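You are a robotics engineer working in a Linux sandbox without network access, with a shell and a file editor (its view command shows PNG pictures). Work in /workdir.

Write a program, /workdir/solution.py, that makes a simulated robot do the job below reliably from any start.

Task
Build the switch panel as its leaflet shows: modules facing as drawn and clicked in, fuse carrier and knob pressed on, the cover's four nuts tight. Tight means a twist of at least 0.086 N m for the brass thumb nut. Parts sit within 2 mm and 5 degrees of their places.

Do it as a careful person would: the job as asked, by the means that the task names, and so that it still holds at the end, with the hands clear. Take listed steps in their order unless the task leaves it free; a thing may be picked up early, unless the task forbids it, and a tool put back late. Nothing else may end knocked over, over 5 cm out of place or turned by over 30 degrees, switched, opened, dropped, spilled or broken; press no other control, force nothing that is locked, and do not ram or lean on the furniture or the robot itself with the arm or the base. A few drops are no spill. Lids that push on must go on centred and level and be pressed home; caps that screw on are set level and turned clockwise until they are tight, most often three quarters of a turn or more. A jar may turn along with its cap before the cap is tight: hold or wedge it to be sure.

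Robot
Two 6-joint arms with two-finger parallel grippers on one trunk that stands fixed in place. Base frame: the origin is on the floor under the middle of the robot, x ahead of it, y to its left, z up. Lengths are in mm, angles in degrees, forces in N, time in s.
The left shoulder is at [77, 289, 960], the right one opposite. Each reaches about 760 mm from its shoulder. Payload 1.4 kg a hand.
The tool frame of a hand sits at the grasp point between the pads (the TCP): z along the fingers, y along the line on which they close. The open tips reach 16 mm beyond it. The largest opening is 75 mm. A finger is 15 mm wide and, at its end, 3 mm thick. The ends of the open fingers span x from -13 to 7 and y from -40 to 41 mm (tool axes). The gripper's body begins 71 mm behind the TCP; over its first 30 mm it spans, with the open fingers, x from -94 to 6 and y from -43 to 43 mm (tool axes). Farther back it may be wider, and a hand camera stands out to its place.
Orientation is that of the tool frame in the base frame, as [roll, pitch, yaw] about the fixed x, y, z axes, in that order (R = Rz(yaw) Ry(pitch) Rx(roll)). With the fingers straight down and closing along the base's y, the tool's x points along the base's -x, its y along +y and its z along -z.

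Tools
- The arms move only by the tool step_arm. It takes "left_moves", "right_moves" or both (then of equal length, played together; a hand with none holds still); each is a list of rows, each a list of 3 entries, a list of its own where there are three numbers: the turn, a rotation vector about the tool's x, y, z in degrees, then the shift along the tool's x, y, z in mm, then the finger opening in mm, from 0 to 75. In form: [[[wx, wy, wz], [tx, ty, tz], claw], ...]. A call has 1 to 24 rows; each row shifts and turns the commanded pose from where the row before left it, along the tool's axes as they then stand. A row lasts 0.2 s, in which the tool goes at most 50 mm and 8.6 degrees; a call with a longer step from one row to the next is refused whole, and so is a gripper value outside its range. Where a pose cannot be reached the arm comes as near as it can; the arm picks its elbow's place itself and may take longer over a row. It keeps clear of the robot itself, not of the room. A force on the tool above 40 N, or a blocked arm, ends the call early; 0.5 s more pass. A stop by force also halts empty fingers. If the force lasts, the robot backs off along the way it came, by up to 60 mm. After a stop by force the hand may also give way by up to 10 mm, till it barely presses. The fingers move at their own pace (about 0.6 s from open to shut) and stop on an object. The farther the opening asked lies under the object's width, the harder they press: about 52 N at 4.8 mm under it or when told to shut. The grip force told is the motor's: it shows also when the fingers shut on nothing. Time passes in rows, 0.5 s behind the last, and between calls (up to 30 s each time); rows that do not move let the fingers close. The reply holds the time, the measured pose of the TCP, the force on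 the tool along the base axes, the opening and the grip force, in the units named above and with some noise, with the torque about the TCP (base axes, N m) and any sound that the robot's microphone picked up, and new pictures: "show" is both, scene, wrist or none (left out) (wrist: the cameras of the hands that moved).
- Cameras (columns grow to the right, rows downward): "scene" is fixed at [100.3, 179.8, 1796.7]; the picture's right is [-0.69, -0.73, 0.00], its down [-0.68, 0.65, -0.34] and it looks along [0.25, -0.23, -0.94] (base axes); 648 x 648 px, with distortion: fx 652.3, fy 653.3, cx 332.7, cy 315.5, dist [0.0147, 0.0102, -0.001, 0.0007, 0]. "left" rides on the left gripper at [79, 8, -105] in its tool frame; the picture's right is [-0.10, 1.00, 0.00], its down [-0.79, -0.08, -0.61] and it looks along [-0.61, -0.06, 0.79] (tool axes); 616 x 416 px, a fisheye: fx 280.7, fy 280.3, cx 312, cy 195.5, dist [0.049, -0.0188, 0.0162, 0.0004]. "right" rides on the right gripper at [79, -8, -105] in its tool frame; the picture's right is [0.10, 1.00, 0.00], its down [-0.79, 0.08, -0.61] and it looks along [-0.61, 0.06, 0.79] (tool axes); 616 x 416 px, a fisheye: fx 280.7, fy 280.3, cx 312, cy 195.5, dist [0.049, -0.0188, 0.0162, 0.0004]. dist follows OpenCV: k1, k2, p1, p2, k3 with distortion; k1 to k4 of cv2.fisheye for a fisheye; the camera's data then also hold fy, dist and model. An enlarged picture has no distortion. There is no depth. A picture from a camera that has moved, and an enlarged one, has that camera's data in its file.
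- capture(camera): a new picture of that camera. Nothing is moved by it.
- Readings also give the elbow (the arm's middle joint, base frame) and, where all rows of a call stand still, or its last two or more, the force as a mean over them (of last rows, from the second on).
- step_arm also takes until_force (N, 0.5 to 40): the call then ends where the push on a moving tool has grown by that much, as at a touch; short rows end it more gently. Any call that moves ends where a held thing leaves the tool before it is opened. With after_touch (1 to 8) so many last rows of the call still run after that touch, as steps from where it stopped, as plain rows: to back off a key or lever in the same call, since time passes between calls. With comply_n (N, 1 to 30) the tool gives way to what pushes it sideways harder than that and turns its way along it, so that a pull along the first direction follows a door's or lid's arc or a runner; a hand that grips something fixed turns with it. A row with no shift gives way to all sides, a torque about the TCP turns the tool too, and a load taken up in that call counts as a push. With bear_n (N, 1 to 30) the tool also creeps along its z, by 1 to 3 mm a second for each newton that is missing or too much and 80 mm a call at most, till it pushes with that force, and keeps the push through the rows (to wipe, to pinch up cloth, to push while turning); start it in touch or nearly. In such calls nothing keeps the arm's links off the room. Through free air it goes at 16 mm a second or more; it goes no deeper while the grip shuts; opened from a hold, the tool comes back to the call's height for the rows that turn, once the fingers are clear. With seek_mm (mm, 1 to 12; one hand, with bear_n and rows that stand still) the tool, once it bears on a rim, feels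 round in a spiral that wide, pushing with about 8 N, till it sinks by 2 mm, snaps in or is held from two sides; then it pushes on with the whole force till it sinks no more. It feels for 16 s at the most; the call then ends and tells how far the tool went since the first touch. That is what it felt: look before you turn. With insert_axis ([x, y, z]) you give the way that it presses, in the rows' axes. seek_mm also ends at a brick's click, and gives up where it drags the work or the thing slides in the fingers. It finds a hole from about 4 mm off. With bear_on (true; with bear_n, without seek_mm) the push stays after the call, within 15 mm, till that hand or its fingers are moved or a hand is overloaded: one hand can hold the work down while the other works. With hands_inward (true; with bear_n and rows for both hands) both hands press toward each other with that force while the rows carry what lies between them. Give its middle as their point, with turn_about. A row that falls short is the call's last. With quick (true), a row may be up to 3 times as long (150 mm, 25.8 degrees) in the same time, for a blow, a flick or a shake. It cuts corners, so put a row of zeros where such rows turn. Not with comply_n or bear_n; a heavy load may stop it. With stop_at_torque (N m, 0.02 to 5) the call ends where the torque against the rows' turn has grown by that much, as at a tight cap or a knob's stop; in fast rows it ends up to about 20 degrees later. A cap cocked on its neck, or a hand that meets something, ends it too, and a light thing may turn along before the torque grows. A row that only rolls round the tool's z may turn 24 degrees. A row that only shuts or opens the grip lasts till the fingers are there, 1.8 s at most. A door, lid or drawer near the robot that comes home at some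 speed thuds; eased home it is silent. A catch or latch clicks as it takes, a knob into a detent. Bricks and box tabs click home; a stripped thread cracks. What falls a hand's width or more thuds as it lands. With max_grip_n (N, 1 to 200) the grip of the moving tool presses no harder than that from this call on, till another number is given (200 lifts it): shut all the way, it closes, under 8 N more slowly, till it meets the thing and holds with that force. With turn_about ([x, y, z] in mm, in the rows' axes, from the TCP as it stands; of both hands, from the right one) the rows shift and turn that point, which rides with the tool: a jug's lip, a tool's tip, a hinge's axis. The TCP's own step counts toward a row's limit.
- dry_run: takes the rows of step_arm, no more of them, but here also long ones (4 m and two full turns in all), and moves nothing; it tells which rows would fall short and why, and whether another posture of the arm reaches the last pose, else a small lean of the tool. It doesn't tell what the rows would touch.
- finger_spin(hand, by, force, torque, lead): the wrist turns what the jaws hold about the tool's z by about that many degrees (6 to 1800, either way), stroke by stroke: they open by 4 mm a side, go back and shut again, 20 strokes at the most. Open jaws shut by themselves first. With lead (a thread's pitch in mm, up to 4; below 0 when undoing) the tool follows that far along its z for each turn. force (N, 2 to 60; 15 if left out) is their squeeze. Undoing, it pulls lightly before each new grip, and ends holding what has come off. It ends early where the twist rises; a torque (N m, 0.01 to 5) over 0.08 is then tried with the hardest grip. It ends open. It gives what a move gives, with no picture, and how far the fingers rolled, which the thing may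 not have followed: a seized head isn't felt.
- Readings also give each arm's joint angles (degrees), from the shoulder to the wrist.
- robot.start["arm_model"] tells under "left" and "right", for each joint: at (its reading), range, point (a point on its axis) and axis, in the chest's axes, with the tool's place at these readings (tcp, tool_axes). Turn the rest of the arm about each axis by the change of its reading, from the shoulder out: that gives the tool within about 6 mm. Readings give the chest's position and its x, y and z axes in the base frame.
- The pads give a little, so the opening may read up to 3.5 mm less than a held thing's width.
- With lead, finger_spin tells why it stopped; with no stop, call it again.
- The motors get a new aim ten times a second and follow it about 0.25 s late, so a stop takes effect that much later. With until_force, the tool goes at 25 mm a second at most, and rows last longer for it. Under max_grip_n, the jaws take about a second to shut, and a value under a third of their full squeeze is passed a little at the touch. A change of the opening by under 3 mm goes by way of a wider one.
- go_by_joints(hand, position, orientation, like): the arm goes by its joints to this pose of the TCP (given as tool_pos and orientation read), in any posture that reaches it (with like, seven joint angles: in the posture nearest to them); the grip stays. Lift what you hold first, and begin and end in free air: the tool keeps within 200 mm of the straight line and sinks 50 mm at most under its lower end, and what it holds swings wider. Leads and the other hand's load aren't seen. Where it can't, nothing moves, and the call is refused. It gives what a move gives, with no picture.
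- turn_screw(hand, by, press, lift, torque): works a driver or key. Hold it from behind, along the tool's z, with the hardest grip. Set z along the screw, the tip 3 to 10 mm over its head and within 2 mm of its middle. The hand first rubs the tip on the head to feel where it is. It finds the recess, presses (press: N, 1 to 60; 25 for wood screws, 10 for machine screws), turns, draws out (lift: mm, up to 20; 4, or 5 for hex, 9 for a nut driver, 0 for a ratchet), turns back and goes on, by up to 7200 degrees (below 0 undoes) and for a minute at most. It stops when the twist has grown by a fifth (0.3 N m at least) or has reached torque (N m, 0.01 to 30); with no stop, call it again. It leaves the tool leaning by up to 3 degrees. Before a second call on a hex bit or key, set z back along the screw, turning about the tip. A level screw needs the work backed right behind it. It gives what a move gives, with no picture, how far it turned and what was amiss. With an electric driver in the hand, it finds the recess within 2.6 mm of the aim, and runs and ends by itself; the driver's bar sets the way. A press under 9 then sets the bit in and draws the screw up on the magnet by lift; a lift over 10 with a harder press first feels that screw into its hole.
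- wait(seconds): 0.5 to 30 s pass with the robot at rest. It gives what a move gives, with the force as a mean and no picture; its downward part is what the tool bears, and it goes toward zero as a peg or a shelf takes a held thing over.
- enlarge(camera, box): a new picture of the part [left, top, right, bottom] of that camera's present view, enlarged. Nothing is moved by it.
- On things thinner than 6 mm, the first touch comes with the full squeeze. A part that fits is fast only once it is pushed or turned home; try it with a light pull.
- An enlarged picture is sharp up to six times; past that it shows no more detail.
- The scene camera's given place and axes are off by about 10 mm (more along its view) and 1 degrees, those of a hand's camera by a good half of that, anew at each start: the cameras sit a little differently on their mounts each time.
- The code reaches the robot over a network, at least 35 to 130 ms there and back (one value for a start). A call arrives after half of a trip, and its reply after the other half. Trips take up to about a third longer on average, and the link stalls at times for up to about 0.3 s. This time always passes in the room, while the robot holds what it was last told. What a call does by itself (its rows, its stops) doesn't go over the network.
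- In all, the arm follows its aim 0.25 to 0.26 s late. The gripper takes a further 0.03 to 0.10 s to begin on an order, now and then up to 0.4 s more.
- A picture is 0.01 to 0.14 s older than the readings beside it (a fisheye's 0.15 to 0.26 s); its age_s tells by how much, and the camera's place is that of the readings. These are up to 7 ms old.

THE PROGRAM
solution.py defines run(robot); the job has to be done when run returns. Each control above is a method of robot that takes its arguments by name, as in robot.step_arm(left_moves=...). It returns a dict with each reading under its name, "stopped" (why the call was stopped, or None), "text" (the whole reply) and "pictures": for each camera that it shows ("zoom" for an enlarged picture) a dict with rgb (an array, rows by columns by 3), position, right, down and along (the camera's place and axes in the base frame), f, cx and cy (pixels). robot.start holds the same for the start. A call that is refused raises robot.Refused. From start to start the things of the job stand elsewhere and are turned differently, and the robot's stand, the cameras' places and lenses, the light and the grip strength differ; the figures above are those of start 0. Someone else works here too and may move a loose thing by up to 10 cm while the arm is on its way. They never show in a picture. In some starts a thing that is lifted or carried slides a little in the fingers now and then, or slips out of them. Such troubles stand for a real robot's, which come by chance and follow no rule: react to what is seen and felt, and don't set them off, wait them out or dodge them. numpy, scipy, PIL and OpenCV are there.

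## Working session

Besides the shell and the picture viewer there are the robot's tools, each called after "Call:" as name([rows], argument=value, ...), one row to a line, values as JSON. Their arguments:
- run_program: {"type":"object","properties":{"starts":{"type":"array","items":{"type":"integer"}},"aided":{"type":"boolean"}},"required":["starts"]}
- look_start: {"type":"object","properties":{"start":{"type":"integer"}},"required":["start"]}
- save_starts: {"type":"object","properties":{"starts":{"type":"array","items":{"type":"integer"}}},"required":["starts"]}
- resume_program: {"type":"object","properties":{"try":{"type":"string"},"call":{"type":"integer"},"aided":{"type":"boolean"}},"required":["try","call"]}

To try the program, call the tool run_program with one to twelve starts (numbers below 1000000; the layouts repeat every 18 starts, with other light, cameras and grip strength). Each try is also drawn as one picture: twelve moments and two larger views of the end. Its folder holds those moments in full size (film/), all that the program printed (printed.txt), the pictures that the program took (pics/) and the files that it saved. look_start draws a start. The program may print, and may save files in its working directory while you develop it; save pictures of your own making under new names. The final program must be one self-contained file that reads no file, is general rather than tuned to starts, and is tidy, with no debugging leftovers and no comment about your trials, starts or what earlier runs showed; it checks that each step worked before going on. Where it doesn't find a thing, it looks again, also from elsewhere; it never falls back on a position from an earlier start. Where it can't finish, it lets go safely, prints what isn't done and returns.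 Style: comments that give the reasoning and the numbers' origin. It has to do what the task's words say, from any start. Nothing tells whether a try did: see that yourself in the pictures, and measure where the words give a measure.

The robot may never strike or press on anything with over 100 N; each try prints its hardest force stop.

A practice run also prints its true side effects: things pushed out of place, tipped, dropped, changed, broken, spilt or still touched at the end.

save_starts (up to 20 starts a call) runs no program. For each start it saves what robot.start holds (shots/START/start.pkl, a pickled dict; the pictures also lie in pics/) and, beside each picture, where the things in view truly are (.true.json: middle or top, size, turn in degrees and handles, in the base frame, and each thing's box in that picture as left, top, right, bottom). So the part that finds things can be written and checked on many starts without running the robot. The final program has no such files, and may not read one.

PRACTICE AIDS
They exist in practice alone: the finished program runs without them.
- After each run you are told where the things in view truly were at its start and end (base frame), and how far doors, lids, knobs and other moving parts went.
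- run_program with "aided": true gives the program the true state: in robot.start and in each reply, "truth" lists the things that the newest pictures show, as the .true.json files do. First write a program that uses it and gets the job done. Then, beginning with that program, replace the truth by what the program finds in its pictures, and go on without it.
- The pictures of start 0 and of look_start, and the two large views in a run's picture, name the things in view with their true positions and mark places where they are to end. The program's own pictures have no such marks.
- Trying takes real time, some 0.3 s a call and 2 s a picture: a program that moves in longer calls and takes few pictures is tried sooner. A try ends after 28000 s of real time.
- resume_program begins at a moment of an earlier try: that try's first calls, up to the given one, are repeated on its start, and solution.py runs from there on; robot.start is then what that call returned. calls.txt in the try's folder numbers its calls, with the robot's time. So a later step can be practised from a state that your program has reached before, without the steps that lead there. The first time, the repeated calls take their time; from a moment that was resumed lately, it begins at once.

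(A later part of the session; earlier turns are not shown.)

```bash
cd /workdir/dev; cat src/g_plan.py src/g_take.py
```

```text
# ----------------------------------------------------------------------------------------------
# Planning: where a hand may go
# ----------------------------------------------------------------------------------------------

def box(low, high, T=np.eye(4)):
    """A box as the pose of its middle and its half sizes."""
    low, high = np.array(low, float), np.array(high, float)
    return T @ shift(*(low + high) / 2), (high - low) / 2


def boxes_of(thing, T=None):
    return [box(corners.min(0), corners.max(0), thing.T if T is None else T) for corners in thing.model.corners]


def corners_of(thing, T=None):
    return apply(thing.T if T is None else T, np.concatenate(thing.model.corners))


class Room:
    """The furniture, measured from the table's front left corner, which is read off the pictures."""

    DEPTH = 445.0  # a wall stands behind the table and another at its left end
    PLINTH = (290.0, -680.0, -225.0)  # front, right and left end of the block that the leaflet leans on

    def __init__(self):
        self.table = self.seen = 0.0
        self.corner = np.array([200.0, 420.0])  # until it is seen: as near as can be
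        self.right_end = -530.0  # the parts are sought up to here; other people's things stand beyond

    def learn(self, view):
        plan = Plan(view, TABLE, 5.0, view.scene.known)
        self.table, self.seen = np.maximum(self.table, plan.maps["table"]), np.maximum(self.seen, plan.known)
        x, y = np.meshgrid(np.arange(-40, self.DEPTH + 40, plan.step), np.arange(-1000, 40, plan.step), indexing="ij")
        drawing = np.where(self.on_table(x, y), 1, -1).astype(np.float32)
        score = cv2.filter2D(2 * self.table - self.seen, -1, drawing, anchor=(200, 8), borderType=cv2.BORDER_CONSTANT)
        self.corner = plan.place(np.unravel_index(score.argmax(), score.shape))

    def on_table(self, x, y, margin=0.0):
        front, right, left = self.PLINTH
        return ((x >= margin) & (x < self.DEPTH - margin) & (y < -margin)
                & ~((x >= front - margin) & (y >= right - margin) & (y < left + margin)))

    def holds(self, point, margin=0.0):
        return self.on_table(*(point[:2] - self.corner), margin) and point[1] > self.right_end

    def boxes(self):
        far, corner, (front, right, left) = 2000, shift(*self.corner, TABLE), self.PLINTH
        board = corner @ pose(turn("y", 17), (front + 3, 0, 40))
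        return [box((-far, -far, -far), (far, far, 0), corner),
                box((self.DEPTH - 3, -far, 0), (far, far, far), corner),
                box((self.DEPTH - 52, -far, 215), (far, far, far), corner),  # the window's frame
                box((-far, 5, 0), (far, far, far), corner),
                box((front, right + 2, 0), (far, left, 40), corner),
                box((0, right + 6, 0), (12, left, 330), board),  # the leaflet
                box((0, right + 60, 0), (far, left, 330), board)]  # and what props it


@functools.cache
def hand_balls(opening):
    """Balls (x, y, z, radius) in the tool's axes that outline the hand; the larger include a margin."""
    heights, backs, thicknesses = np.array(FINGER_SLICES)[::-1].T
    balls = [(x, side * (opening / 2 + y * np.interp(z, heights, thicknesses)), z, 0.5 + (FINGER_TIP - z) / 25)
             for z in (FINGER_TIP, 10, 3, -5, -15, -28, -43, -58)
             for x in np.linspace(np.interp(z, heights, backs), FINGER_FRONT, 3) for y in (0, 1) for side in (-1, 1)]
    balls += [(x, y, z, 5) for x in np.linspace(-94, 6, 5) for y in (-43, -15, 15, 43) for z in (-71, -101)]  # the body
    return np.array(balls + [(85, -8, -113, 18), (85, 8, -113, 18), (45, 0, -118, 14), (-44, 0, -125, 50)])  # camera, its stalk, motor


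class Planner:
    def __init__(self, scene, room):
        self.scene, self.room = scene, room
        self.mishaps = []  # tool poses at which an arm was held back

    def obstacles(self, hand, but=None, parked=True):
        things = [thing for thing in self.scene.known if thing is not but and thing.parent is not hand]
        boxes = self.room.boxes() + [one for thing in things for one in boxes_of(thing)]
        # Other people's things stand beyond the last of the parts on the right.
        boxes.append(box((0, -2000, 0), (2000, min([-500] + [thing.T[1, 3] for thing in things]) - 60, TABLE + 110)))
        # The robot keeps some 20 mm from the plate that its arms stand on, and from their feet.
        boxes += [box((-200, -520, 790), (182, 520, 888))] + [box((-50, y - 70, 800), (140, y + 70, 1030)) for y in (-300, 300)]
        for other in self.scene.hands:
            if other is not hand:
                balls = self.balls(other, backward(other.sign, parking(other)) if parked else other.q, 75)
                boxes.append(box((balls[:, :3] - balls[:, 3:]).min(0), (balls[:, :3] + balls[:, 3:]).max(0)))
        return boxes

    def balls(self, hand, q, opening, load=None):
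        """The balls of hand and wrist, and the corners of a load (tool axes), at these readings."""
        _, pitch, _, tool = hand.rough_links(q)
        on_tool = hand_balls(round(opening))
        if load is not None:
            on_tool = np.r_[on_tool, np.c_[load, np.ones(len(load))]]
        sets = []
        # The motor of the wrist's swing stands out ahead of the hand.
        for T, balls in ((tool, on_tool), (pitch, np.array([(0, 0, 0, 52), (-15, 0, -WRIST, 48), (48, 0, -WRIST, 40)]))):
            middles = balls[:, :3] @ np.swapaxes(T[..., :3, :3], -1, -2) + T[..., None, :3, 3]
            sets.append(np.concatenate([middles, np.broadcast_to(balls[:, 3:], middles.shape[:-1] + (1,))], -1))
        return np.concatenate(sets, -2)

    def gaps(self, hand, q, opening, boxes, load=None):
        """The least distance between the hand and the boxes (up to 40 mm) for each row of readings."""
        balls = self.balls(hand, q, opening, load)
        rows, gaps = balls.reshape(-1, 4), np.full(balls[..., 0].size, 40.0)
        bottoms = rows[:, 2] - rows[:, 3]
        for T, half in boxes:
            near = np.flatnonzero(bottoms < T[2, 3] + np.abs(T[2, :3]) @ half + 40)
            x, y, z = np.abs(T[:3, :3].T @ (rows[near, :3] - T[:3, 3]).T) - half[:, None]
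            gaps[near] = np.minimum(gaps[near], np.maximum(np.maximum(x, y), z) - rows[near, 3])
        return gaps.reshape(balls.shape[:-1]).min(-1)

    def costs(self, hand, stages, opening, boxes):
        """How awkward each row of tool poses is, over all its stages; infinite where it can't be done."""
        q = hand.rough_reading(np.array(stages))
        # Near full stretch a millimetre takes degrees of the elbow, so that keeps a larger reserve.
        left = np.minimum(spare(q) - 4, np.nan_to_num(q[..., 2] - 28, nan=-1)).min(0)
        cost = np.full(left.shape, np.inf)
        if (left > 0).any():
            gap = self.gaps(hand, q[:, left > 0], opening, boxes).min(0)
            # As a last resort the margins in the balls and boxes are used up.
            tight = 1.5 * ramp(gap, 8, 0) ** 2 + np.where(gap > 0, 0, np.where(gap > -4, 8 - 2 * gap, np.inf))
            cost[left > 0] = tight + 2 * ramp(left[left > 0], 22, 0) ** 2
        for T in self.mishaps:
            apart = np.asarray(stages[0]) - T
            cost += 6 * np.exp(-(apart[..., :3, :3] ** 2).sum((-1, -2)) / 0.1 - (apart[..., :3, 3] ** 2).sum(-1) / 100 ** 2)
        return cost

    def route(self, hand, goal, opening):
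        """Joint readings that lead to goal clear of everything, drawn up and back as far as need be."""
        held = self.scene.held(hand)
        load = None if held is None else np.r_[corners_of(held, held.local), apply(held.local, thinned(held.model.edges["point"], 90))]
        boxes, ends = self.obstacles(hand, parked=False), np.array([hand.q, goal])
        at_ends = self.gaps(hand, ends, opening, boxes, load)

        def slack(stops):
            path = np.r_[ends[:1], stops, ends[1:]]
            if spare(stops).min() < 0:
                return -np.inf
            q = np.concatenate([np.linspace(a, b, 2 + int(np.abs(a - b).max() / 3)) for a, b in zip(path, path[1:])])
            # Fast moves stray by some 15 mm; less is asked only near an end that has less itself.
            asked = np.minimum(18, (at_ends - 2 + np.abs(q[:, None] - ends).max(2)).min(1))
            return -np.linalg.norm(np.minimum(self.gaps(hand, q, opening, boxes, load) - asked, 0), 4)

        tools, home = hand.rough_links(ends)[-1], backward(hand.sign, parking(hand))
        inward, best = unit([60, -300 * hand.sign, 0] - tools[:, :3, 3] * [1, 1, 0]), (-np.inf, np.array([home]))
        for rise, back in ((0, 0), (25, 0), (25, 30), (60, 15), (60, 70), (110, 40), (110, 120)):
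            first, last = (hand.rough_reading(shift(*back * way + UP * rise) @ T) for way, T in zip(inward, tools))
            for share in (0, 1 / 3, 1):
                stops = np.array([first, (1 - share) * (first + last) / 2 + share * home, last])
                best = max(best, (slack(stops), stops), key=lambda entry: entry[0])
                if best[0] == 0:
                    return np.r_[stops, ends[1:]]
        # A large load in a tight place: the best of those ways is bent at random till it is free.
        chance = np.random.default_rng(0)
        for _ in range(500):
            stops = best[1] + chance.normal(0, 5, best[1].shape) * (chance.random(best[1].shape) < 0.3)
            best = max(best, (slack(stops), stops), key=lambda entry: entry[0])
            if best[0] > -2:
                break
        if best[0] < -15:
            raise Trouble(f"the {hand.side} arm finds no free way")
        return np.r_[best[1], ends[1:]]

    def viewpoint(self, hand, point, distance=270.0, turned=0.0):
        """A tool pose from which the camera looks down at a point, which shows above the fingers."""
        azimuth = np.degrees(np.arctan2(point[1] + 300 * hand.sign, point[0] - 60))
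        poses, liking = [], []
        for slant, swing, farther in itertools.product(range(5, 65, 10), range(-90, 91, 15), (0, -50, 50, 110)):
            R = turn("z", azimuth + swing) @ turn("y", 15 - slant) @ DOWN
            eye = point - (distance + farther) * turn("z", azimuth + swing) @ turn("y", -slant) @ -UP
            poses.append(pose(R, eye - R @ hand.mount[:3, 3]))
            liking.append(((slant - 15) / 25) ** 2 + ((swing - turned) / 45) ** 2 + abs(farther) / 60)
        grown = [(T, half + 20) for T, half in self.obstacles(hand)]
        cost = self.costs(hand, [poses], 75, grown) + liking
        return poses[cost.argmin()] if np.isfinite(cost.min()) else None


def parking(hand):
    return pose(DOWN, (250, -300 * hand.sign, 965))
# ----------------------------------------------------------------------------------------------
# Planning: how to take a thing so that it can be put where it belongs
# ----------------------------------------------------------------------------------------------

# For each kind: the height down to which the fingers reach, and its size there in x and y.
GRIPS = {**{kind: (BODY + 3.5, width, LENGTH) for kind, width in WIDTH.items()},
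         "carrier": (13.0, 16.0, 32.0), "knob": (5.0, 23.8, 23.8), "nut": (4.0, 19.0, 19.0), "cover": (0.8, 0.0, COVER_BAR)}
LEANS = np.arange(-30, 56, 5)  # beyond these the gripper's body or the camera would come down to the table
LOOSE = 7.0  # the fingers open this much to let go


def tip_pose(R, x, y, z):
    """The tool's pose with the fingertips' lowest corner at height z and their middle over (x, y)."""
    lowest = min((R @ [edge, 0, FINGER_TIP])[2] for edge in (FINGER_SLICES[0][1], FINGER_FRONT))
    return pose(R, np.r_[([x, y, 0] - R @ [0.3, 0, 13.0])[:2], z - lowest])


def standoff(T):
    """Where the tool waits before it comes down to the pose T."""
    return shift(z=25) @ T @ shift(z=-45)


@functools.cache
def grasps(kind):
    """Tool poses in a thing's axes (heading by lean); for each heading the thing's size between the
    pads and across them."""
    low, *sizes = GRIPS[kind]
    # The camera has to see the ends of the cover's windows; a nut needs room to roll along the pads.
    inset = {"cover": 25, "nut": 2}.get(kind, 0)
    headings = np.arange(0, 360, 180 if kind == "cover" else 90 if SYMMETRY[kind] else 15)
    poses = [[flat(0, 0, 0, heading) @ tip_pose(turn("y", -lean) @ DOWN, -inset, 0, low) for lean in LEANS]
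             for heading in headings]
    return (np.array(poses), *np.array([sizes[::-1] if heading % 180 == 0 else sizes for heading in headings]).T)


def opening_for(width, slant=0):
    """Wide enough to pass a thing by 8 mm on either side, with the fingers that many degrees off square."""
    return (width + 22 * np.sin(np.radians(slant))) / np.cos(np.radians(slant)) + 16


def oddness(variant):
    return np.abs(variant) @ [1 / 6, 1 / 8, 1 / 8, 1 / 4]


# Next to a wall or at the end of the reach the fingers may come askew, canted sideways (degrees), short
# of the thing's middle, or with the thing nearer to one of them (mm). The plainest come first.
VARIANTS = sorted(itertools.product((0, -8, 8, -15, 15), (0, -10, 10, -18, 18), (0, 8, 15), (0, -7, 7)), key=oddness)


def varied(kind, skew, cant, inset, aside):
    """A variant of all grasps: the tool's poses with the fingers open and shut, and their opening."""
    poses, widths, lengths = grasps(kind)
    frames = turns(2, np.arange(len(poses)) * 360 / len(poses))[:, None] @ shift(-inset, 0, GRIPS[kind][0])
    shut = frames @ shift(-inset) @ np.linalg.inv(frames) @ poses
    reach = frames @ pose(turn("z", skew) @ turn("x", cant)) @ np.linalg.inv(frames) @ shut @ shift(y=aside)
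    reach[..., 2, 3] -= 0.35 * widths[:, None] * np.sin(np.radians(abs(cant)))  # the higher finger has to get a hold
    on_face = inset + widths / 2 * np.tan(np.radians(abs(skew))) + 4.5 <= lengths / 2
    openings = np.minimum(75, opening_for(widths, np.hypot(skew, cant)) + 2 * abs(aside))
    return reach, shut, openings * (on_face | (skew == inset == 0))


def holds(kind):
    """The lines along which a fallen part may be gripped (the y axes of these poses), and its size along each."""
    height, widths = part_model(kind).height, grasps(kind)[1]
    sideways = turns(2, np.arange(len(widths)) * 360 / len(widths)) @ shift(z=min(height, FLANGE) - 7)
    endways = shift(z=height / 2) @ turns(0, np.array([-90, 90]))
    return np.r_[sideways, endways], np.r_[widths, height, height]


ROLLS = np.arange(0, 360, 5)
ROLLED = turns(1, -ROLLS) @ pose(DOWN) @ shift(z=-13)  # the tool at all angles round such a line
RELAY = 2.5  # a move more costs about as much as a lean of 35 degrees


@dataclasses.dataclass
class Move:
    """A hand takes a thing and brings it to the target pose.

    The tool's pose in the thing's axes is reach while the fingers are open, and grasp once they have
    shut and so pushed the thing straight.
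    """
    cost: float
    hand: Hand
    thing: Thing
    reach: np.ndarray
    opening: float
    grasp: np.ndarray
    width: float
    target: np.ndarray


class Mover(Planner):
    def grasp_costs(self, hand, thing, poses, openings):
        """The cost of coming down onto each of these tool poses; each row has its own opening (0: none)."""
        boxes, cost = self.obstacles(hand, thing), np.full(poses.shape[:2], np.inf)
        for opening in set(openings) - {0}:
            low = poses[openings == opening]
            cost[openings == opening] = self.costs(hand, [low, shift(z=30) @ low, standoff(low)], opening, boxes)
        return cost

    def pick_costs(self, hand, thing):
        """The cost of each grasp where the thing stands, and the variant that it takes."""
        costs = []
        for variant in VARIANTS if thing.kind in (*WIDTH, "carrier") else VARIANTS[:1]:
            if costs and oddness(variant) > np.min(costs):
                break
            reach, _, openings = varied(thing.kind, *variant)
            costs.append(self.grasp_costs(hand, thing, thing.T @ reach, openings) + oddness(variant) + (LEANS / 50) ** 2)
        return np.min(costs, 0), np.array(VARIANTS)[np.argmin(costs, 0)]

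    def seat_costs(self, hand, thing, T, depth):
        """The cost of each grasp at the seat; the flatter the camera looks, the worse it judges."""
        poses, widths, _ = grasps(thing.kind)
        cost = self.grasp_costs(hand, thing, shift(z=depth) @ T @ poses, widths + LOOSE)
        if thing.kind == "nut":
            cost += self.strokes(hand, thing, T)[0]
        return cost + np.where(LEANS > 40, np.inf, (LEANS / (15 if thing.kind == "cover" else 24)) ** 2)

    def strokes(self, hand, nut, T):
        """For each grasp on a nut at pose T: the cost and the angle of the best clockwise stroke from it."""
        poses, widths, _ = grasps(nut.kind)
        single, step = self.costs(hand, [T @ poses], opening_for(widths[0]), self.obstacles(hand, nut)), 360 // len(poses)
        angles = np.arange(0, 151, step)
        worst = np.maximum.accumulate([np.roll(single, angle // step, 0) for angle in angles])
        cost = worst[2:] + 300 / angles[2:, None, None]
        return cost.min(0), angles[2:][cost.argmin(0)]

    def at_seat(self, thing):
        """The best hand and grasp for a thing that is in its seat, and for a nut the stroke's angle."""
        T, hands = self.scene.base.T @ thing.seat, self.scene.hands
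        costs = np.array([self.seat_costs(hand, thing, T, 0 if thing.kind == "nut" else 16) for hand in hands])
        if not np.isfinite(costs.min()):
            raise Trouble(f"no hand can reach the {thing.kind} on the base")
        side, *index = np.unravel_index(costs.argmin(), costs.shape)
        stroke = self.strokes(hands[side], thing, T)[1][tuple(index)] if thing.kind == "nut" else None
        return hands[side], grasps(thing.kind)[0][tuple(index)], stroke

    def best_move(self, hand, thing, picks, put, T, turns=None):
        """The cheapest grasp for picking up and for putting down at T, or at T after one of the turns."""
        (pick, variants), step = picks, 360 // len(put)
        options = [(turned, pick + np.roll(put, -turned // step, 0)) for turned in turns or range(0, 360, SYMMETRY[thing.kind] or step)]
        turned, cost = min(options, key=lambda option: option[1].min())
        index = np.unravel_index(cost.argmin(), cost.shape)
        reach, grasp, openings = varied(thing.kind, *variants[index])
        return Move(cost.min(), hand, thing, reach[index], openings[index[0]], grasp[index],
                    grasps(thing.kind)[1][index[0]], T @ flat(0, 0, 0, turned))

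    def free_spots(self, thing, count=12):
        """Places on the table, spread apart, with room for a part and the fingers."""
        grid = np.stack(np.meshgrid(np.arange(200, 620, 15), np.arange(-470, 420, 15), [TABLE]), -1).reshape(-1, 3)
        room = np.where(self.room.on_table(*(grid[:, :2] - self.room.corner).T, 40), 70.0, 0)
        for other in self.scene.known:
            for T, half in boxes_of(other) * (other is not thing):
                room = np.minimum(room, np.linalg.norm(np.maximum(np.abs(apply(inv(T), grid)) - half, 0)[:, :2], axis=1))
        reach = [np.linalg.norm(grid[:, :2] - [60, -300 * hand.sign], axis=1) for hand in self.scene.hands]
        liking, spots = room - 0.1 * np.max(reach, 0) - 0.5 * np.maximum(np.min(reach, 0) - 470, 0), []
        liking[room < 45] = -np.inf
        while len(spots) < count and np.isfinite(liking.max()):
            spots.append(grid[liking.argmax()])
            liking[np.linalg.norm(grid - spots[-1], axis=1) < 55] = -np.inf
        return spots

    def plan(self, things, T, depth):
        """The next move that brings one of these like things to the pose T, and whether it ends there.

        If no grasp suits both ends, the thing is first set down on the table, turned or nearer to the
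        other hand, so that one does.
        """
        hands, kind = self.scene.hands, things[0].kind
        seats = {hand: self.seat_costs(hand, things[0], T, depth) for hand in hands}
        picks = {(hand, thing): self.pick_costs(hand, thing) for hand in hands for thing in things}
        best = min((self.best_move(hand, thing, pick, seats[hand], T) for (hand, thing), pick in picks.items()),
                   key=lambda move: move.cost)
        cost, direct = best.cost, best
        if kind == "cover" or cost < RELAY + 1:
            return best, True
        thing = min(things, key=lambda thing: min(picks[hand, thing][0].min() for hand in hands))
        poses, widths, _ = grasps(kind)
        for spot, yaw in itertools.product(self.free_spots(thing), (0, 30, 60) if SYMMETRY[kind] else (0,)):
            there = flat(*spot, yaw)
            costs = {hand: self.grasp_costs(hand, thing, there @ poses, opening_for(widths)) + (LEANS / 50) ** 2 for hand in hands}
            for turned in range(0, 360, 360 // len(widths)):
                onward = min(self.best_move(hand, thing, (np.roll(costs[hand], -turned * len(widths) // 360, 0), 0 * picks[hand, thing][1]),
                                            seats[hand], T).cost for hand in hands)
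                for hand in hands:
                    move = self.best_move(hand, thing, picks[hand, thing], costs[hand], there, [turned])
                    # With no way on from there, a place with more room may still be a step forward.
                    total = move.cost + RELAY + min(onward, 30 + np.linalg.norm(spot - T[:3, 3]) / 50)
                    if total < cost:
                        cost, best = total, move
        if not np.isfinite(cost):
            raise Trouble(f"no hand can take the {kind}")
        return best, best is direct

    def plan_righting(self, thing):
        """The next move for a fallen part: it is rolled a quarter turn about the line of closing, so that it
        stands; or else it is laid on a side, where and how that can best be done next."""
        (frames, widths), hands, quarter = holds(thing.kind), self.scene.hands, len(ROLLS) // 4
        places = np.array([[flat(*spot, yaw) for yaw in range(0, 360, 15)] for spot in self.free_spots(thing)])

        @functools.cache
        def ease(hand, height):
            """The cost of a grip that high over the table, by spot, heading and lean."""
            cost, steep = np.full(places.shape[:2] + ROLLS.shape, np.inf), np.abs(wrap(ROLLS)) <= 60
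            tools = (places[:, :, None] @ shift(z=height) @ ROLLED[steep]).reshape(-1, steep.sum(), 4, 4)
            costs = self.grasp_costs(hand, thing, tools, np.full(len(tools), opening_for(widths.max())))
            cost[..., steep] = costs.reshape(*places.shape[:2], -1)
            return cost

        # What it costs to stand up a part that lies at each spot with its top toward each heading.
        onward = np.full(places.shape[:2], 30.0)
        for hand, way in itertools.product(hands, (1, -1)):
            lying, standing = ease(hand, round(min(GRIPS[thing.kind][1:]) / 2)), ease(hand, round(frames[0, 2, 3])).min((0, 1))
            cost = RELAY + (np.roll(lying, way * quarter, -1) + standing).min(-1)
            onward = np.minimum(onward, np.roll(cost, (way < 0) * places.shape[1] // 2, 1))
        moves = []
        for hand in hands:
            picks = self.grasp_costs(hand, thing, thing.T @ frames[:, None] @ ROLLED, opening_for(widths))
            for (frame, width, pick), quarters in itertools.product(zip(frames, widths, picks), range(4)):
                lies = turns(1, 90 * quarters) @ inv(frame)
                (x, y, z), height = lies[:3, 2], -corners_of(thing, lies)[:, 2].min()
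                if z < -0.5 or not np.isfinite(pick.min()):
                    continue
                then = np.roll(onward, -round(np.degrees(np.arctan2(y, x)) / 15), 1) * (z < 0.5)
                slope = (thing.T @ frame)[2, 1]
                cost = pick + (slope / 0.25) ** 2 + np.roll(ease(hand, round(height)), quarters * quarter, -1) + then[..., None]
                spot, heading, roll = np.unravel_index(cost.argmin(), cost.shape)
                grasp = frame @ ROLLED[roll]
                moves.append(Move(cost.min(), hand, thing, grasp, opening_for(width), grasp, width, places[spot, heading] @ shift(z=height) @ lies))
        if not any(np.isfinite(move.cost) for move in moves):
            raise Trouble(f"no hand can take the fallen {thing.kind}")
        return min(moves, key=lambda move: move.cost)
```

```bash
cd /workdir/dev; cat src/h_look.py src/i_handle.py
```

```text
# ----------------------------------------------------------------------------------------------
# Moving about and looking
# ----------------------------------------------------------------------------------------------

class Lookout:
    """Moves the hands through free air and keeps the scene up to date from their pictures."""

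    def __init__(self, robot):
        self.robot, self.scene, self.room = robot, Scene(robot), Room()
        self.planner = Mover(self.scene, self.room)
        self.base, self.cover = self.scene.base, self.scene.cover
        self.right, self.left = self.scene.hands
        self.parked, self.busy = set(), None  # hands that are out of the way; the thing that is worked on

    def travel(self, hand, T, pace=1.0):
        """Bring a hand to pose T; the other one makes room."""
        for other in self.scene.hands:
            if other is not hand:
                self.park(other)
        self.go(hand, hand.reading(T), pace)

    def go(self, hand, q, pace=1.0):
        self.parked.discard(hand)
        if not hand.in_step:
            hand.fall_in_step()
        hand.follow(self.planner.route(hand, q, hand.claw), pace)
        hand.fall_in_step()

    def park(self, hand):
        if hand not in self.parked:
            self.go(hand, backward(hand.sign, parking(hand)))
            self.parked.add(hand)

    def look(self, hand, points=None, margin=15.0):
        """A picture at rest: the whole view, or an enlarged one of these points and a margin (mm)."""
        hand.note(self.robot.wait(seconds=0.5))
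        if points is None:
            return View(self.scene, hand, self.robot.capture(camera=hand.side)["pictures"][hand.side])
        X = apply(inv(hand.T @ hand.eye), np.reshape(points, (-1, 3)))
        uv, size = hand.lens.project(X), np.array(hand.lens.rgb.shape[1::-1])
        # Beyond six times, enlarging brings out nothing more.
        side = np.clip(np.ptp(uv, axis=0).max() + 2 * margin * hand.lens.f[0] / np.linalg.norm(X, axis=1).min(), size[0] / 6, 400)
        corner = np.clip((uv.min(0) + uv.max(0) - side) / 2, 0, size - side)
        reply = self.robot.enlarge(camera=hand.side, box=np.r_[corner, corner + side].round().astype(int).tolist())
        return View(self.scene, hand, reply["pictures"]["zoom"])

    def look_at(self, hand, point, **how):
        """A whole view with the point in it, or None if the hand has no such view."""
        T = self.planner.viewpoint(hand, np.r_[point[:2], TABLE + 20], **how)
        if T is None:
            return None
        self.travel(hand, T)
        return self.look(hand)

    def nearer(self, point):
        """The hands, the one whose shoulder is nearer to the point first."""
        return sorted(self.scene.hands, key=lambda hand: hand.sign * point[1])

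    def check_fingers(self, hand):
        """See where the fingers lie in the picture: that tells how the camera sits on the hand."""
        tips = [(x, y * (hand.width / 2 + 10), z) for x, z in ((5, FINGER_TIP), (-30, -12), (5, -20)) for y in (-1, 1)]
        return self.look(hand, apply(hand.T, tips), 12).track(None, 0.7)

    def bearings(self, view):
        """Put the arm's model right from all that shows in a whole view; notes which parts are gone."""
        if self.base.known and view.shows(self.base) > 0.25 and not view.track(self.base, 0.6):
            self.scene.loosen(self.base, (20, 0, 0, 5))  # it stands loose on the table
            if not view.track(self.base, 0.7):
                find_large(view, self.base)
        table = colours(view.picture.smooth, view.hand.grey)["table"]
        things = [thing for thing in self.scene.known if thing is not self.base and thing.parent is None]
        for thing in sorted(things, key=lambda thing: np.linalg.norm((thing.T - view.camera)[:3, 3]))[:7]:
            if view.shows(thing) > 0.7 and not view.track(thing, 0.7):
                mask = silhouette(view, [(thing.model, thing.T)])
                if (table * mask).sum() > 0.7 * mask.sum():
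                    log("gone", thing.kind, thing.T[:2, 3])  #DEV
                    self.scene.lose(thing)

    def calibrate(self):
        """Find the base, and learn each arm's errors by looking at it from several sides."""
        for hand in (self.left, self.right):
            self.park(hand)
            hand.set_claw(75)
        for hand in self.scene.hands:
            if not any(self.check_fingers(hand) for _ in range(2)):
                log("fingers not found")  #DEV
        for hand in self.scene.hands:
            seen, guess = 0, np.array([400.0, 30.0])  # the base stands between the arms
            for turned in (0, 70, -40, 30, 0, -70):
                view = self.look_at(hand, self.base.T[:2, 3] if self.base.known else guess, turned=turned * hand.sign)
                if view is not None:
                    seen += find_large(view, self.base)
                    self.room.learn(view)
                    guess = self.room.corner + [165, -450]  # in front of the leaflet
                    log("calib", hand.side, turned, seen, self.room.corner, twist(self.base.T))  #DEV
                if seen == 3:
                    break
        if not self.base.known:
            raise Trouble("the base was not found")

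    def missing_parts(self):
        return [thing for thing in self.scene.things if not thing.known and thing.kind not in DRAWINGS]

    def examine(self, hand, point, kinds):
        """Take a close look at a point; tells whether a missing part of one of these kinds was found there."""
        view, on_table = self.look(hand, point, 55), point[2] == TABLE + 15
        fixed = [apply(self.base.T @ seat, UP * FLANGE) for kind, seat in self.scene.fixed if kind in kinds]

        def fitted(guess):
            sight = unit(apply(guess.T, UP * FLANGE) - view.camera[:3, 3])
            return not guess.fallen and any(np.linalg.norm(np.cross(top - view.camera[:3, 3], sight)) < 8 for top in fixed)

        guesses = [guess for guess in identify(view, point, kinds) if not fitted(guess)]
        log("ident", point, [(g.kind, round(float(g.score), 2), round(tilt_of(g.T))) for g in guesses[:1] + [g for g in guesses if guesses[0].rivals(g)][:1]])  #DEV
        if not guesses:
            return False
        best = guesses[0]
        if best.score < max([0.5 if on_table else 0.6] + [other.score + 0.1 for other in guesses if best.rivals(other)]):
            return False
        thing = max((thing for thing in self.missing_parts() if thing.kind == best.kind), key=lambda thing: thing.lost)
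        thing.fallen, thing.model = best.fallen, part_model(best.kind, best.fallen)
        if not on_table:
            self.scene.put(thing, best.T, None, (12, 6, 8, 10))
        elif best.fallen:
            self.scene.put(thing, shift(z=TABLE - corners_of(thing, best.T)[:, 2].min()) @ best.T, None, (12, 1.5, 8, 10))
        else:
            self.scene.put(thing, flat(*best.T[:2, 3], TABLE, yaw_of(best.T)), None, (12, 0.1, 0.1, 10))
        thing.known = self.scene.absorb(hand, thing, best.fit)
        return thing.known

    def take_stock(self, view, near):
        """Identify the strange patches that a whole view shows clearly near a place; gives the others."""
        def distance(point):
            return np.linalg.norm(point[:2] - near[:2])

        unclear = []
        for point in sorted(blobs(view, self.room), key=distance):
            kinds = dict.fromkeys(thing.kind for thing in self.missing_parts())
            if kinds and all(np.linalg.norm((thing.T[:3, 3] - point)[:2]) > 22 for thing in self.scene.known):
                if not (distance(point) < 190 and view.clear_at(point) and self.examine(view.hand, point, kinds)):
                    unclear.append(point)
        # A part that has fallen on the base or the cover makes no patch; it is sought there place by place.
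        tops = [apply(thing.T, (x, y, height + 15)) for thing, height in ((self.base, DECK + 5), (self.cover, COVER_THICKNESS))
                if thing.known and thing.parent is None and thing in self.scene.things
                for x in np.linspace(-120, 120, 7) for y in np.linspace(-66, 66, 4)]
        for point in sorted(tops, key=distance):
            kinds = dict.fromkeys(thing.kind for thing in self.missing_parts() if thing.lost)
            if kinds and distance(point) < 95 and view.clear_at(point):
                self.examine(view.hand, point, kinds)
        return unclear

    def search(self, wanted):
        """Look where the wanted things were last and then all over the table, till they are known."""
        last = [thing.T[:2, 3] for thing in wanted if thing.lost]
        sweep = [self.room.corner + offset for offset in
                 ((200, -130), (170, -290), (60, -470), (110, -650), (110, -830), (320, -830), (320, -700), (330, -130))]
        sweep += [apply(self.base.T, (x, 0, 0))[:2] for x in (-85, 0, 85) if last]
        for turned, self.room.right_end in ((0, -530), (50, -600), (-50, -650)):
            places, visited = [(place, turned) for place in last] + [(place, turned - 50) for place in last], []
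            places += [(place, turned) for place in sweep]
            while places and not all(thing.known for thing in wanted):
                place, side = places.pop(0)
                view = self.look_at(self.nearer(place)[0], place, turned=side)
                if view is None:
                    continue
                visited.append(place)
                self.bearings(view)
                if not self.cover.known:
                    find_large(view, self.cover)
                self.room.learn(view)
                for point in self.take_stock(view, place):
                    if self.room.holds(point, 15) and all(np.linalg.norm(point[:2] - other) > 45 for other in visited + [p for p, _ in places]):
                        # What lies near the place where a thing was lost is looked at first.
                        first = any(np.linalg.norm(point[:2] - other) < 150 for other in last)
                        places.insert(0 if first else len(places), (point[:2], turned))
        missing = [thing.kind for thing in wanted if not thing.known]
        if missing:
            raise NotFound("not found: " + ", ".join(missing))
# ----------------------------------------------------------------------------------------------
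# Picking things up, setting them down, and fitting them
# ----------------------------------------------------------------------------------------------

@dataclasses.dataclass
class Fitting:
    """How a kind of thing goes into its seat. Heights are those of its foot over the seat."""
    hover: float  # it is aimed from here, clear of all that stands round the seat
    depth: float  # the hand is sent down to here
    entered: float  # below this it is in
    within: float  # how near the aim has to be: about half of what the lead-in forgives
    release: float = 0.0  # it may be let go this high
    rim: float = 0.0  # where a small part comes to stand if it misses
    force: float = 0.0  # a part that is a tight fit is pushed in with this
    top: float = FLANGE  # the height (over its foot) of the face that is pressed
    spread: tuple = (4, 4)  # the fingers' opening for that, along and across it, to spare marks and holes


MODULE = Fitting(37, 8, BODY - 3.5, 0.9, 13.5)
FITTINGS = {"fuse base": dataclasses.replace(MODULE, spread=(34, 12)),
            "lamp": dataclasses.replace(MODULE, top=33),
            "rocker": dataclasses.replace(MODULE, top=33.2),
            "dimmer": dataclasses.replace(MODULE, spread=(24, 24)),
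            "usb": dataclasses.replace(MODULE, spread=(24, 24)),
            "socket": dataclasses.replace(MODULE, spread=(30, 30)),
            # The fingertips come to rest on the modules, with the studs 2.5 mm into the cover's holes.
            "cover": Fitting(17, 6, 10.4, 1.0, 16, top=COVER_THICKNESS),
            "nut": Fitting(11, 2, 8, 0.6, rim=STUD_HEIGHT - COVER_THICKNESS),
            "knob": Fitting(13.5, 0, 6, 0.7, rim=10, force=8, top=15.2),
            "carrier": Fitting(13, 0, 5.5, 0.7, rim=9.5, force=12, top=22)}
# Where else to aim (mm ahead and aside) if a part does not go in; its lead-in forgives about 1.4 mm.
TRIES = [(0, 0), (1.5, 0), (-1.5, 0), (0, 1.5), (0, -1.5), (2.5, 1), (-2.5, -1), (2.5, -1), (-2.5, 1)]


class Handler(Lookout):
    def sight(self, hand, things, points, margin=20.0):
        """Put these things right from one close picture of the points."""
        if self.base in things and things[-1].kind == "nut":
            margin = 45  # at the cover's corners it takes the nearest modules to tell where the base is
        view = self.look(hand, None if np.ptp(points, axis=0).max() > 200 else points, margin)
        for thing in things:
            if not view.track(thing):
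                self.scene.loosen(thing, (4, 4, 6, 6) if thing.parent else (4, 0, 0, 3))
                if not view.track(thing, 0.65):
                    raise Trouble(f"the {thing.kind} is not where it should be")

    def align(self, hand, goal, things, points, within, lever=0.0):
        """Lower the tool to the pose goal() till a picture shows that it stands there.

        Gives how much higher it stands than it should.
        """
        for attempt in range(6):
            hand.lower(goal(), within, lever)
            self.sight(hand, things, points())
            miss, swing = hand.T[:3, 3] - goal()[:3, 3], np.radians(yaw_of(hand.T @ inv(goal())))
            log("align", miss, rotvec(hand.T[:3, :3] @ goal()[:3, :3].T), "short", hand.short)  #DEV
            if np.linalg.norm([*miss[:2], lever * swing]) < within * (1 + attempt / 4) and abs(miss[2]) < 3:
                return miss[2] - hand.short[2]
        raise Trouble(f"the {hand.side} hand does not come to rest where it should")

    def reach(self, hand, things, tool, opening):
        """Bring the open fingers round the last of the things; tool is their pose in its axes."""
        thing = things[-1]
        tips = apply(thing.T @ tool, [(x, y * opening / 2, FINGER_TIP) for x in (FINGER_SLICES[0][1], FINGER_FRONT) for y in (-1, 1)])
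        closing = (thing.T @ tool)[:3, 1]
        # They wait just above the thing, and then come down square to the line along which they close.
        rise = unit(UP - closing * closing[2]) * (corners_of(thing)[:, 2].max() + 4 - tips[:, 2].min())
        hand.set_claw(opening)
        self.travel(hand, standoff(thing.T @ tool))
        self.scene.loosen(things[0], (1.5, 0, 0, 1.5))
        self.sight(hand, things, corners_of(thing), 35)
        high = self.align(hand, lambda: shift(*rise) @ thing.T @ tool, things, lambda: corners_of(thing), 2.5)
        hand.slide(-rise - high * UP)

    def shut(self, hand, thing, width, grip=FULL_GRIP):
        hand.set_claw(0, grip)
        if abs(hand.width + 1 - width) > 3:  # the pads give by about a millimetre
            raise Trouble(f"the fingers did not close on the {thing.kind}")

    def pick(self, move):
        hand, thing = move.hand, move.thing
        self.reach(hand, [thing], move.reach, move.opening)
        if not np.allclose(move.reach, move.grasp):  # a quick grip can flick a thing that stands askew away
            hand.set_claw(0, 7)
            hand.play([hand.aim] * 6)
            log("gentle", hand.width, hand.squeeze)  #DEV
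        self.shut(hand, thing, move.width)
        log("shut", hand.width, hand.squeeze, hand.short)  #DEV
        thing.origin = thing.T if thing.parent is None else thing.origin
        self.scene.put(thing, thing.T @ move.reach @ inv(move.grasp), hand, (1.5, 1, 2, 3))
        hand.slide((0, 0, 30))
        self.sight(hand, [thing], corners_of(thing))
        log("held", twist(move.grasp @ thing.local))  #DEV

    def let_go(self, hand, parent, spread):
        thing = self.scene.held(hand)
        hand.set_claw(hand.width + 1 + (LOOSE / 2 if thing is self.cover else LOOSE))  # the rockers' keys are near
        self.scene.put(thing, thing.T, parent, spread)
        hand.slide((0, 0, 38 if thing.fallen else 24))

    def set_down(self, hand, T):
        """Put the held thing on the table at the pose T."""
        thing = self.scene.held(hand)
        self.travel(hand, standoff(T @ inv(thing.local)))
        self.scene.loosen(thing, (0.3, 0.3, 0.5, 0.5))
        self.bearings(self.look(hand))
        self.sight(hand, [thing], corners_of(thing))
        hand.lower(shift(z=12) @ T @ inv(thing.local), 3)
        hand.slide((0, 0, -15))  # the arm is so soft that 3 mm too far make only 2 N
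        self.let_go(hand, None, (0, 0, 0, 0))
        if thing.fallen:  # its marks have not been seen yet, and it may have rocked or rolled on
            self.scene.lose(thing)
        else:
            self.scene.put(thing, flat(*T[:3, 3], yaw_of(T)), None, (4, 0.1, 0.1, 4))
            self.sight(hand, [thing], corners_of(thing))

    def bring(self, hand, seat, fitting):
        """Hold a thing over its seat on the base; gives its height over the seat."""
        thing = self.scene.held(hand)

        def goal():
            return shift(z=fitting.hover) @ self.base.T @ seat @ inv(thing.local)

        def points():
            self.scene.loosen(thing, (0.2, 0.2, 0.3, 0.3))
            return np.r_[corners_of(thing), corners_of(thing, self.base.T @ seat)]

        lever = 0.8 * thing.model.radius if SYMMETRY[thing.kind] else 0
        return fitting.hover + self.align(hand, goal, [self.base, thing], points, fitting.within, lever)

    def offset(self, hand, thing, seat):
        """Where a picture shows a thing to be, in the axes of its seat."""
        self.scene.loosen(thing, (0.4, 1, 1, 1))
        self.scene.loosen(self.base, (0.5, 0, 0, 0.2))
        self.sight(hand, [self.base, thing], corners_of(thing), 25)
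        log("offset", twist(inv(self.base.T @ seat) @ thing.T), "short", hand.short, hand.force, *truth_off(self, thing, seat))  #DEV
        return inv(self.base.T @ seat) @ thing.T

    def set_in(self, hand, seat):
        """Lower the held thing into its seat and let it go there."""
        thing = self.scene.held(hand)
        fitting, aim = FITTINGS[thing.kind], seat
        self.travel(hand, shift(z=fitting.hover + 20) @ self.base.T @ seat @ inv(thing.local))
        self.scene.loosen(thing, (0.5, 0.5, 1, 1))
        view = self.look(hand)
        self.bearings(view)
        view.track(thing)
        # A picture tells a small part's distance only to a few millimetres. Once the part stands on
        # the rim its height is known, and that settles it. A nut sinks so little that only the joints
        # can tell, and only by comparison, so it is first stood on its stud's top on purpose.
        nut, highest = thing.kind == "nut", -np.inf
        for ahead, aside in [(0, 4.5)] * nut + [(0, 0)] + TRIES[:9 if nut else 4]:
            axes = unit((inv(self.base.T @ aim) @ hand.T)[:2, :2].T)
            hand.slide((0, 0, fitting.depth - self.bring(hand, aim @ shift(*[ahead, aside] @ axes), fitting)))
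            if fitting.force:
                hand.push(-fitting.force * UP)
                hand.push(0 * UP)
            place, height = self.offset(hand, thing, aim)[:3, 3], (forward(hand.sign, hand.q) @ [0, 0, 10, 1])[2]
            highest = max(highest, height)
            log("  sunk", round(highest - height, 1))  #DEV
            if place[2] < fitting.entered and (not nut or height < highest - 1.6):
                thing.seat = seat
                return
            if fitting.rim:
                ray = place - apply(inv(self.base.T @ aim), (hand.T @ hand.eye)[:3, 3])
                aim = aim @ shift(*ray / ray[2] * np.clip(place[2] - fitting.rim, -3, 3))
            hand.slide((0, 0, fitting.hover - fitting.depth))
        raise Trouble(f"the {thing.kind} does not go in")

    def seated(self, hand, thing):
        """Where a thing that is in its seat stands. The seat holds it sideways, so only its height is sought."""
        self.scene.put(thing, self.base.T @ thing.seat, self.base, (0.3, 4, 1.5, 1))
        return self.offset(hand, thing, thing.seat)

    def press(self, hand, thing):
        """Press a thing home with the fingertips; the cover needs that only if it hangs."""
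        fitting, R = FITTINGS[thing.kind], hand.T[:3, :3]
        across = abs((R.T @ thing.T[:3, 0])[1]) > 0.7
        off = self.seated(hand, thing) if thing is self.cover else self.offset(hand, thing, thing.seat)
        # A catch takes at about 15 N, and the last millimetre is too little to be seen for certain.
        # So a thing counts as home only after a press that found it nearly there.
        firm = thing is self.cover
        for attempt, force in enumerate((18, 18, 20, 24, 24, 0)):
            tops = corners_of(thing, off)[:, 2] - corners_of(thing, np.eye(4))[:, 2]
            if firm and off[2, 3] < 1.5 and tops.max() < 2.5:
                return
            if not force:
                break
            firm = firm or off[2, 3] < 4.5
            # A thing that stands cocked is pressed on its high side.
            cocked = attempt > 0 and np.ptp(tops) > 2
            spot = corners_of(thing, np.eye(4))[tops.argmax(), :2] * [0.3, 0.65] * cocked
            if thing is self.cover:
                spot = np.sign(off[2, :2] + 1e-9) * [118, 40]
            hand.set_claw(4 if cocked else fitting.spread[int(across)])
            high = self.align(hand, lambda: tip_pose(R, *apply(thing.T, (*spot, fitting.top + 7))), [self.base, thing], lambda: corners_of(thing), 2.5)
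            hand.slide((0, 0, -7 - high - (inv(self.base.T @ thing.seat) @ thing.T)[2, 3]))
            hand.push(-force * UP)
            hand.push(0 * UP)
            hand.slide((0, 0, 22))
            off = self.seated(hand, thing)
        raise Trouble(f"the {thing.kind} does not go home")
```

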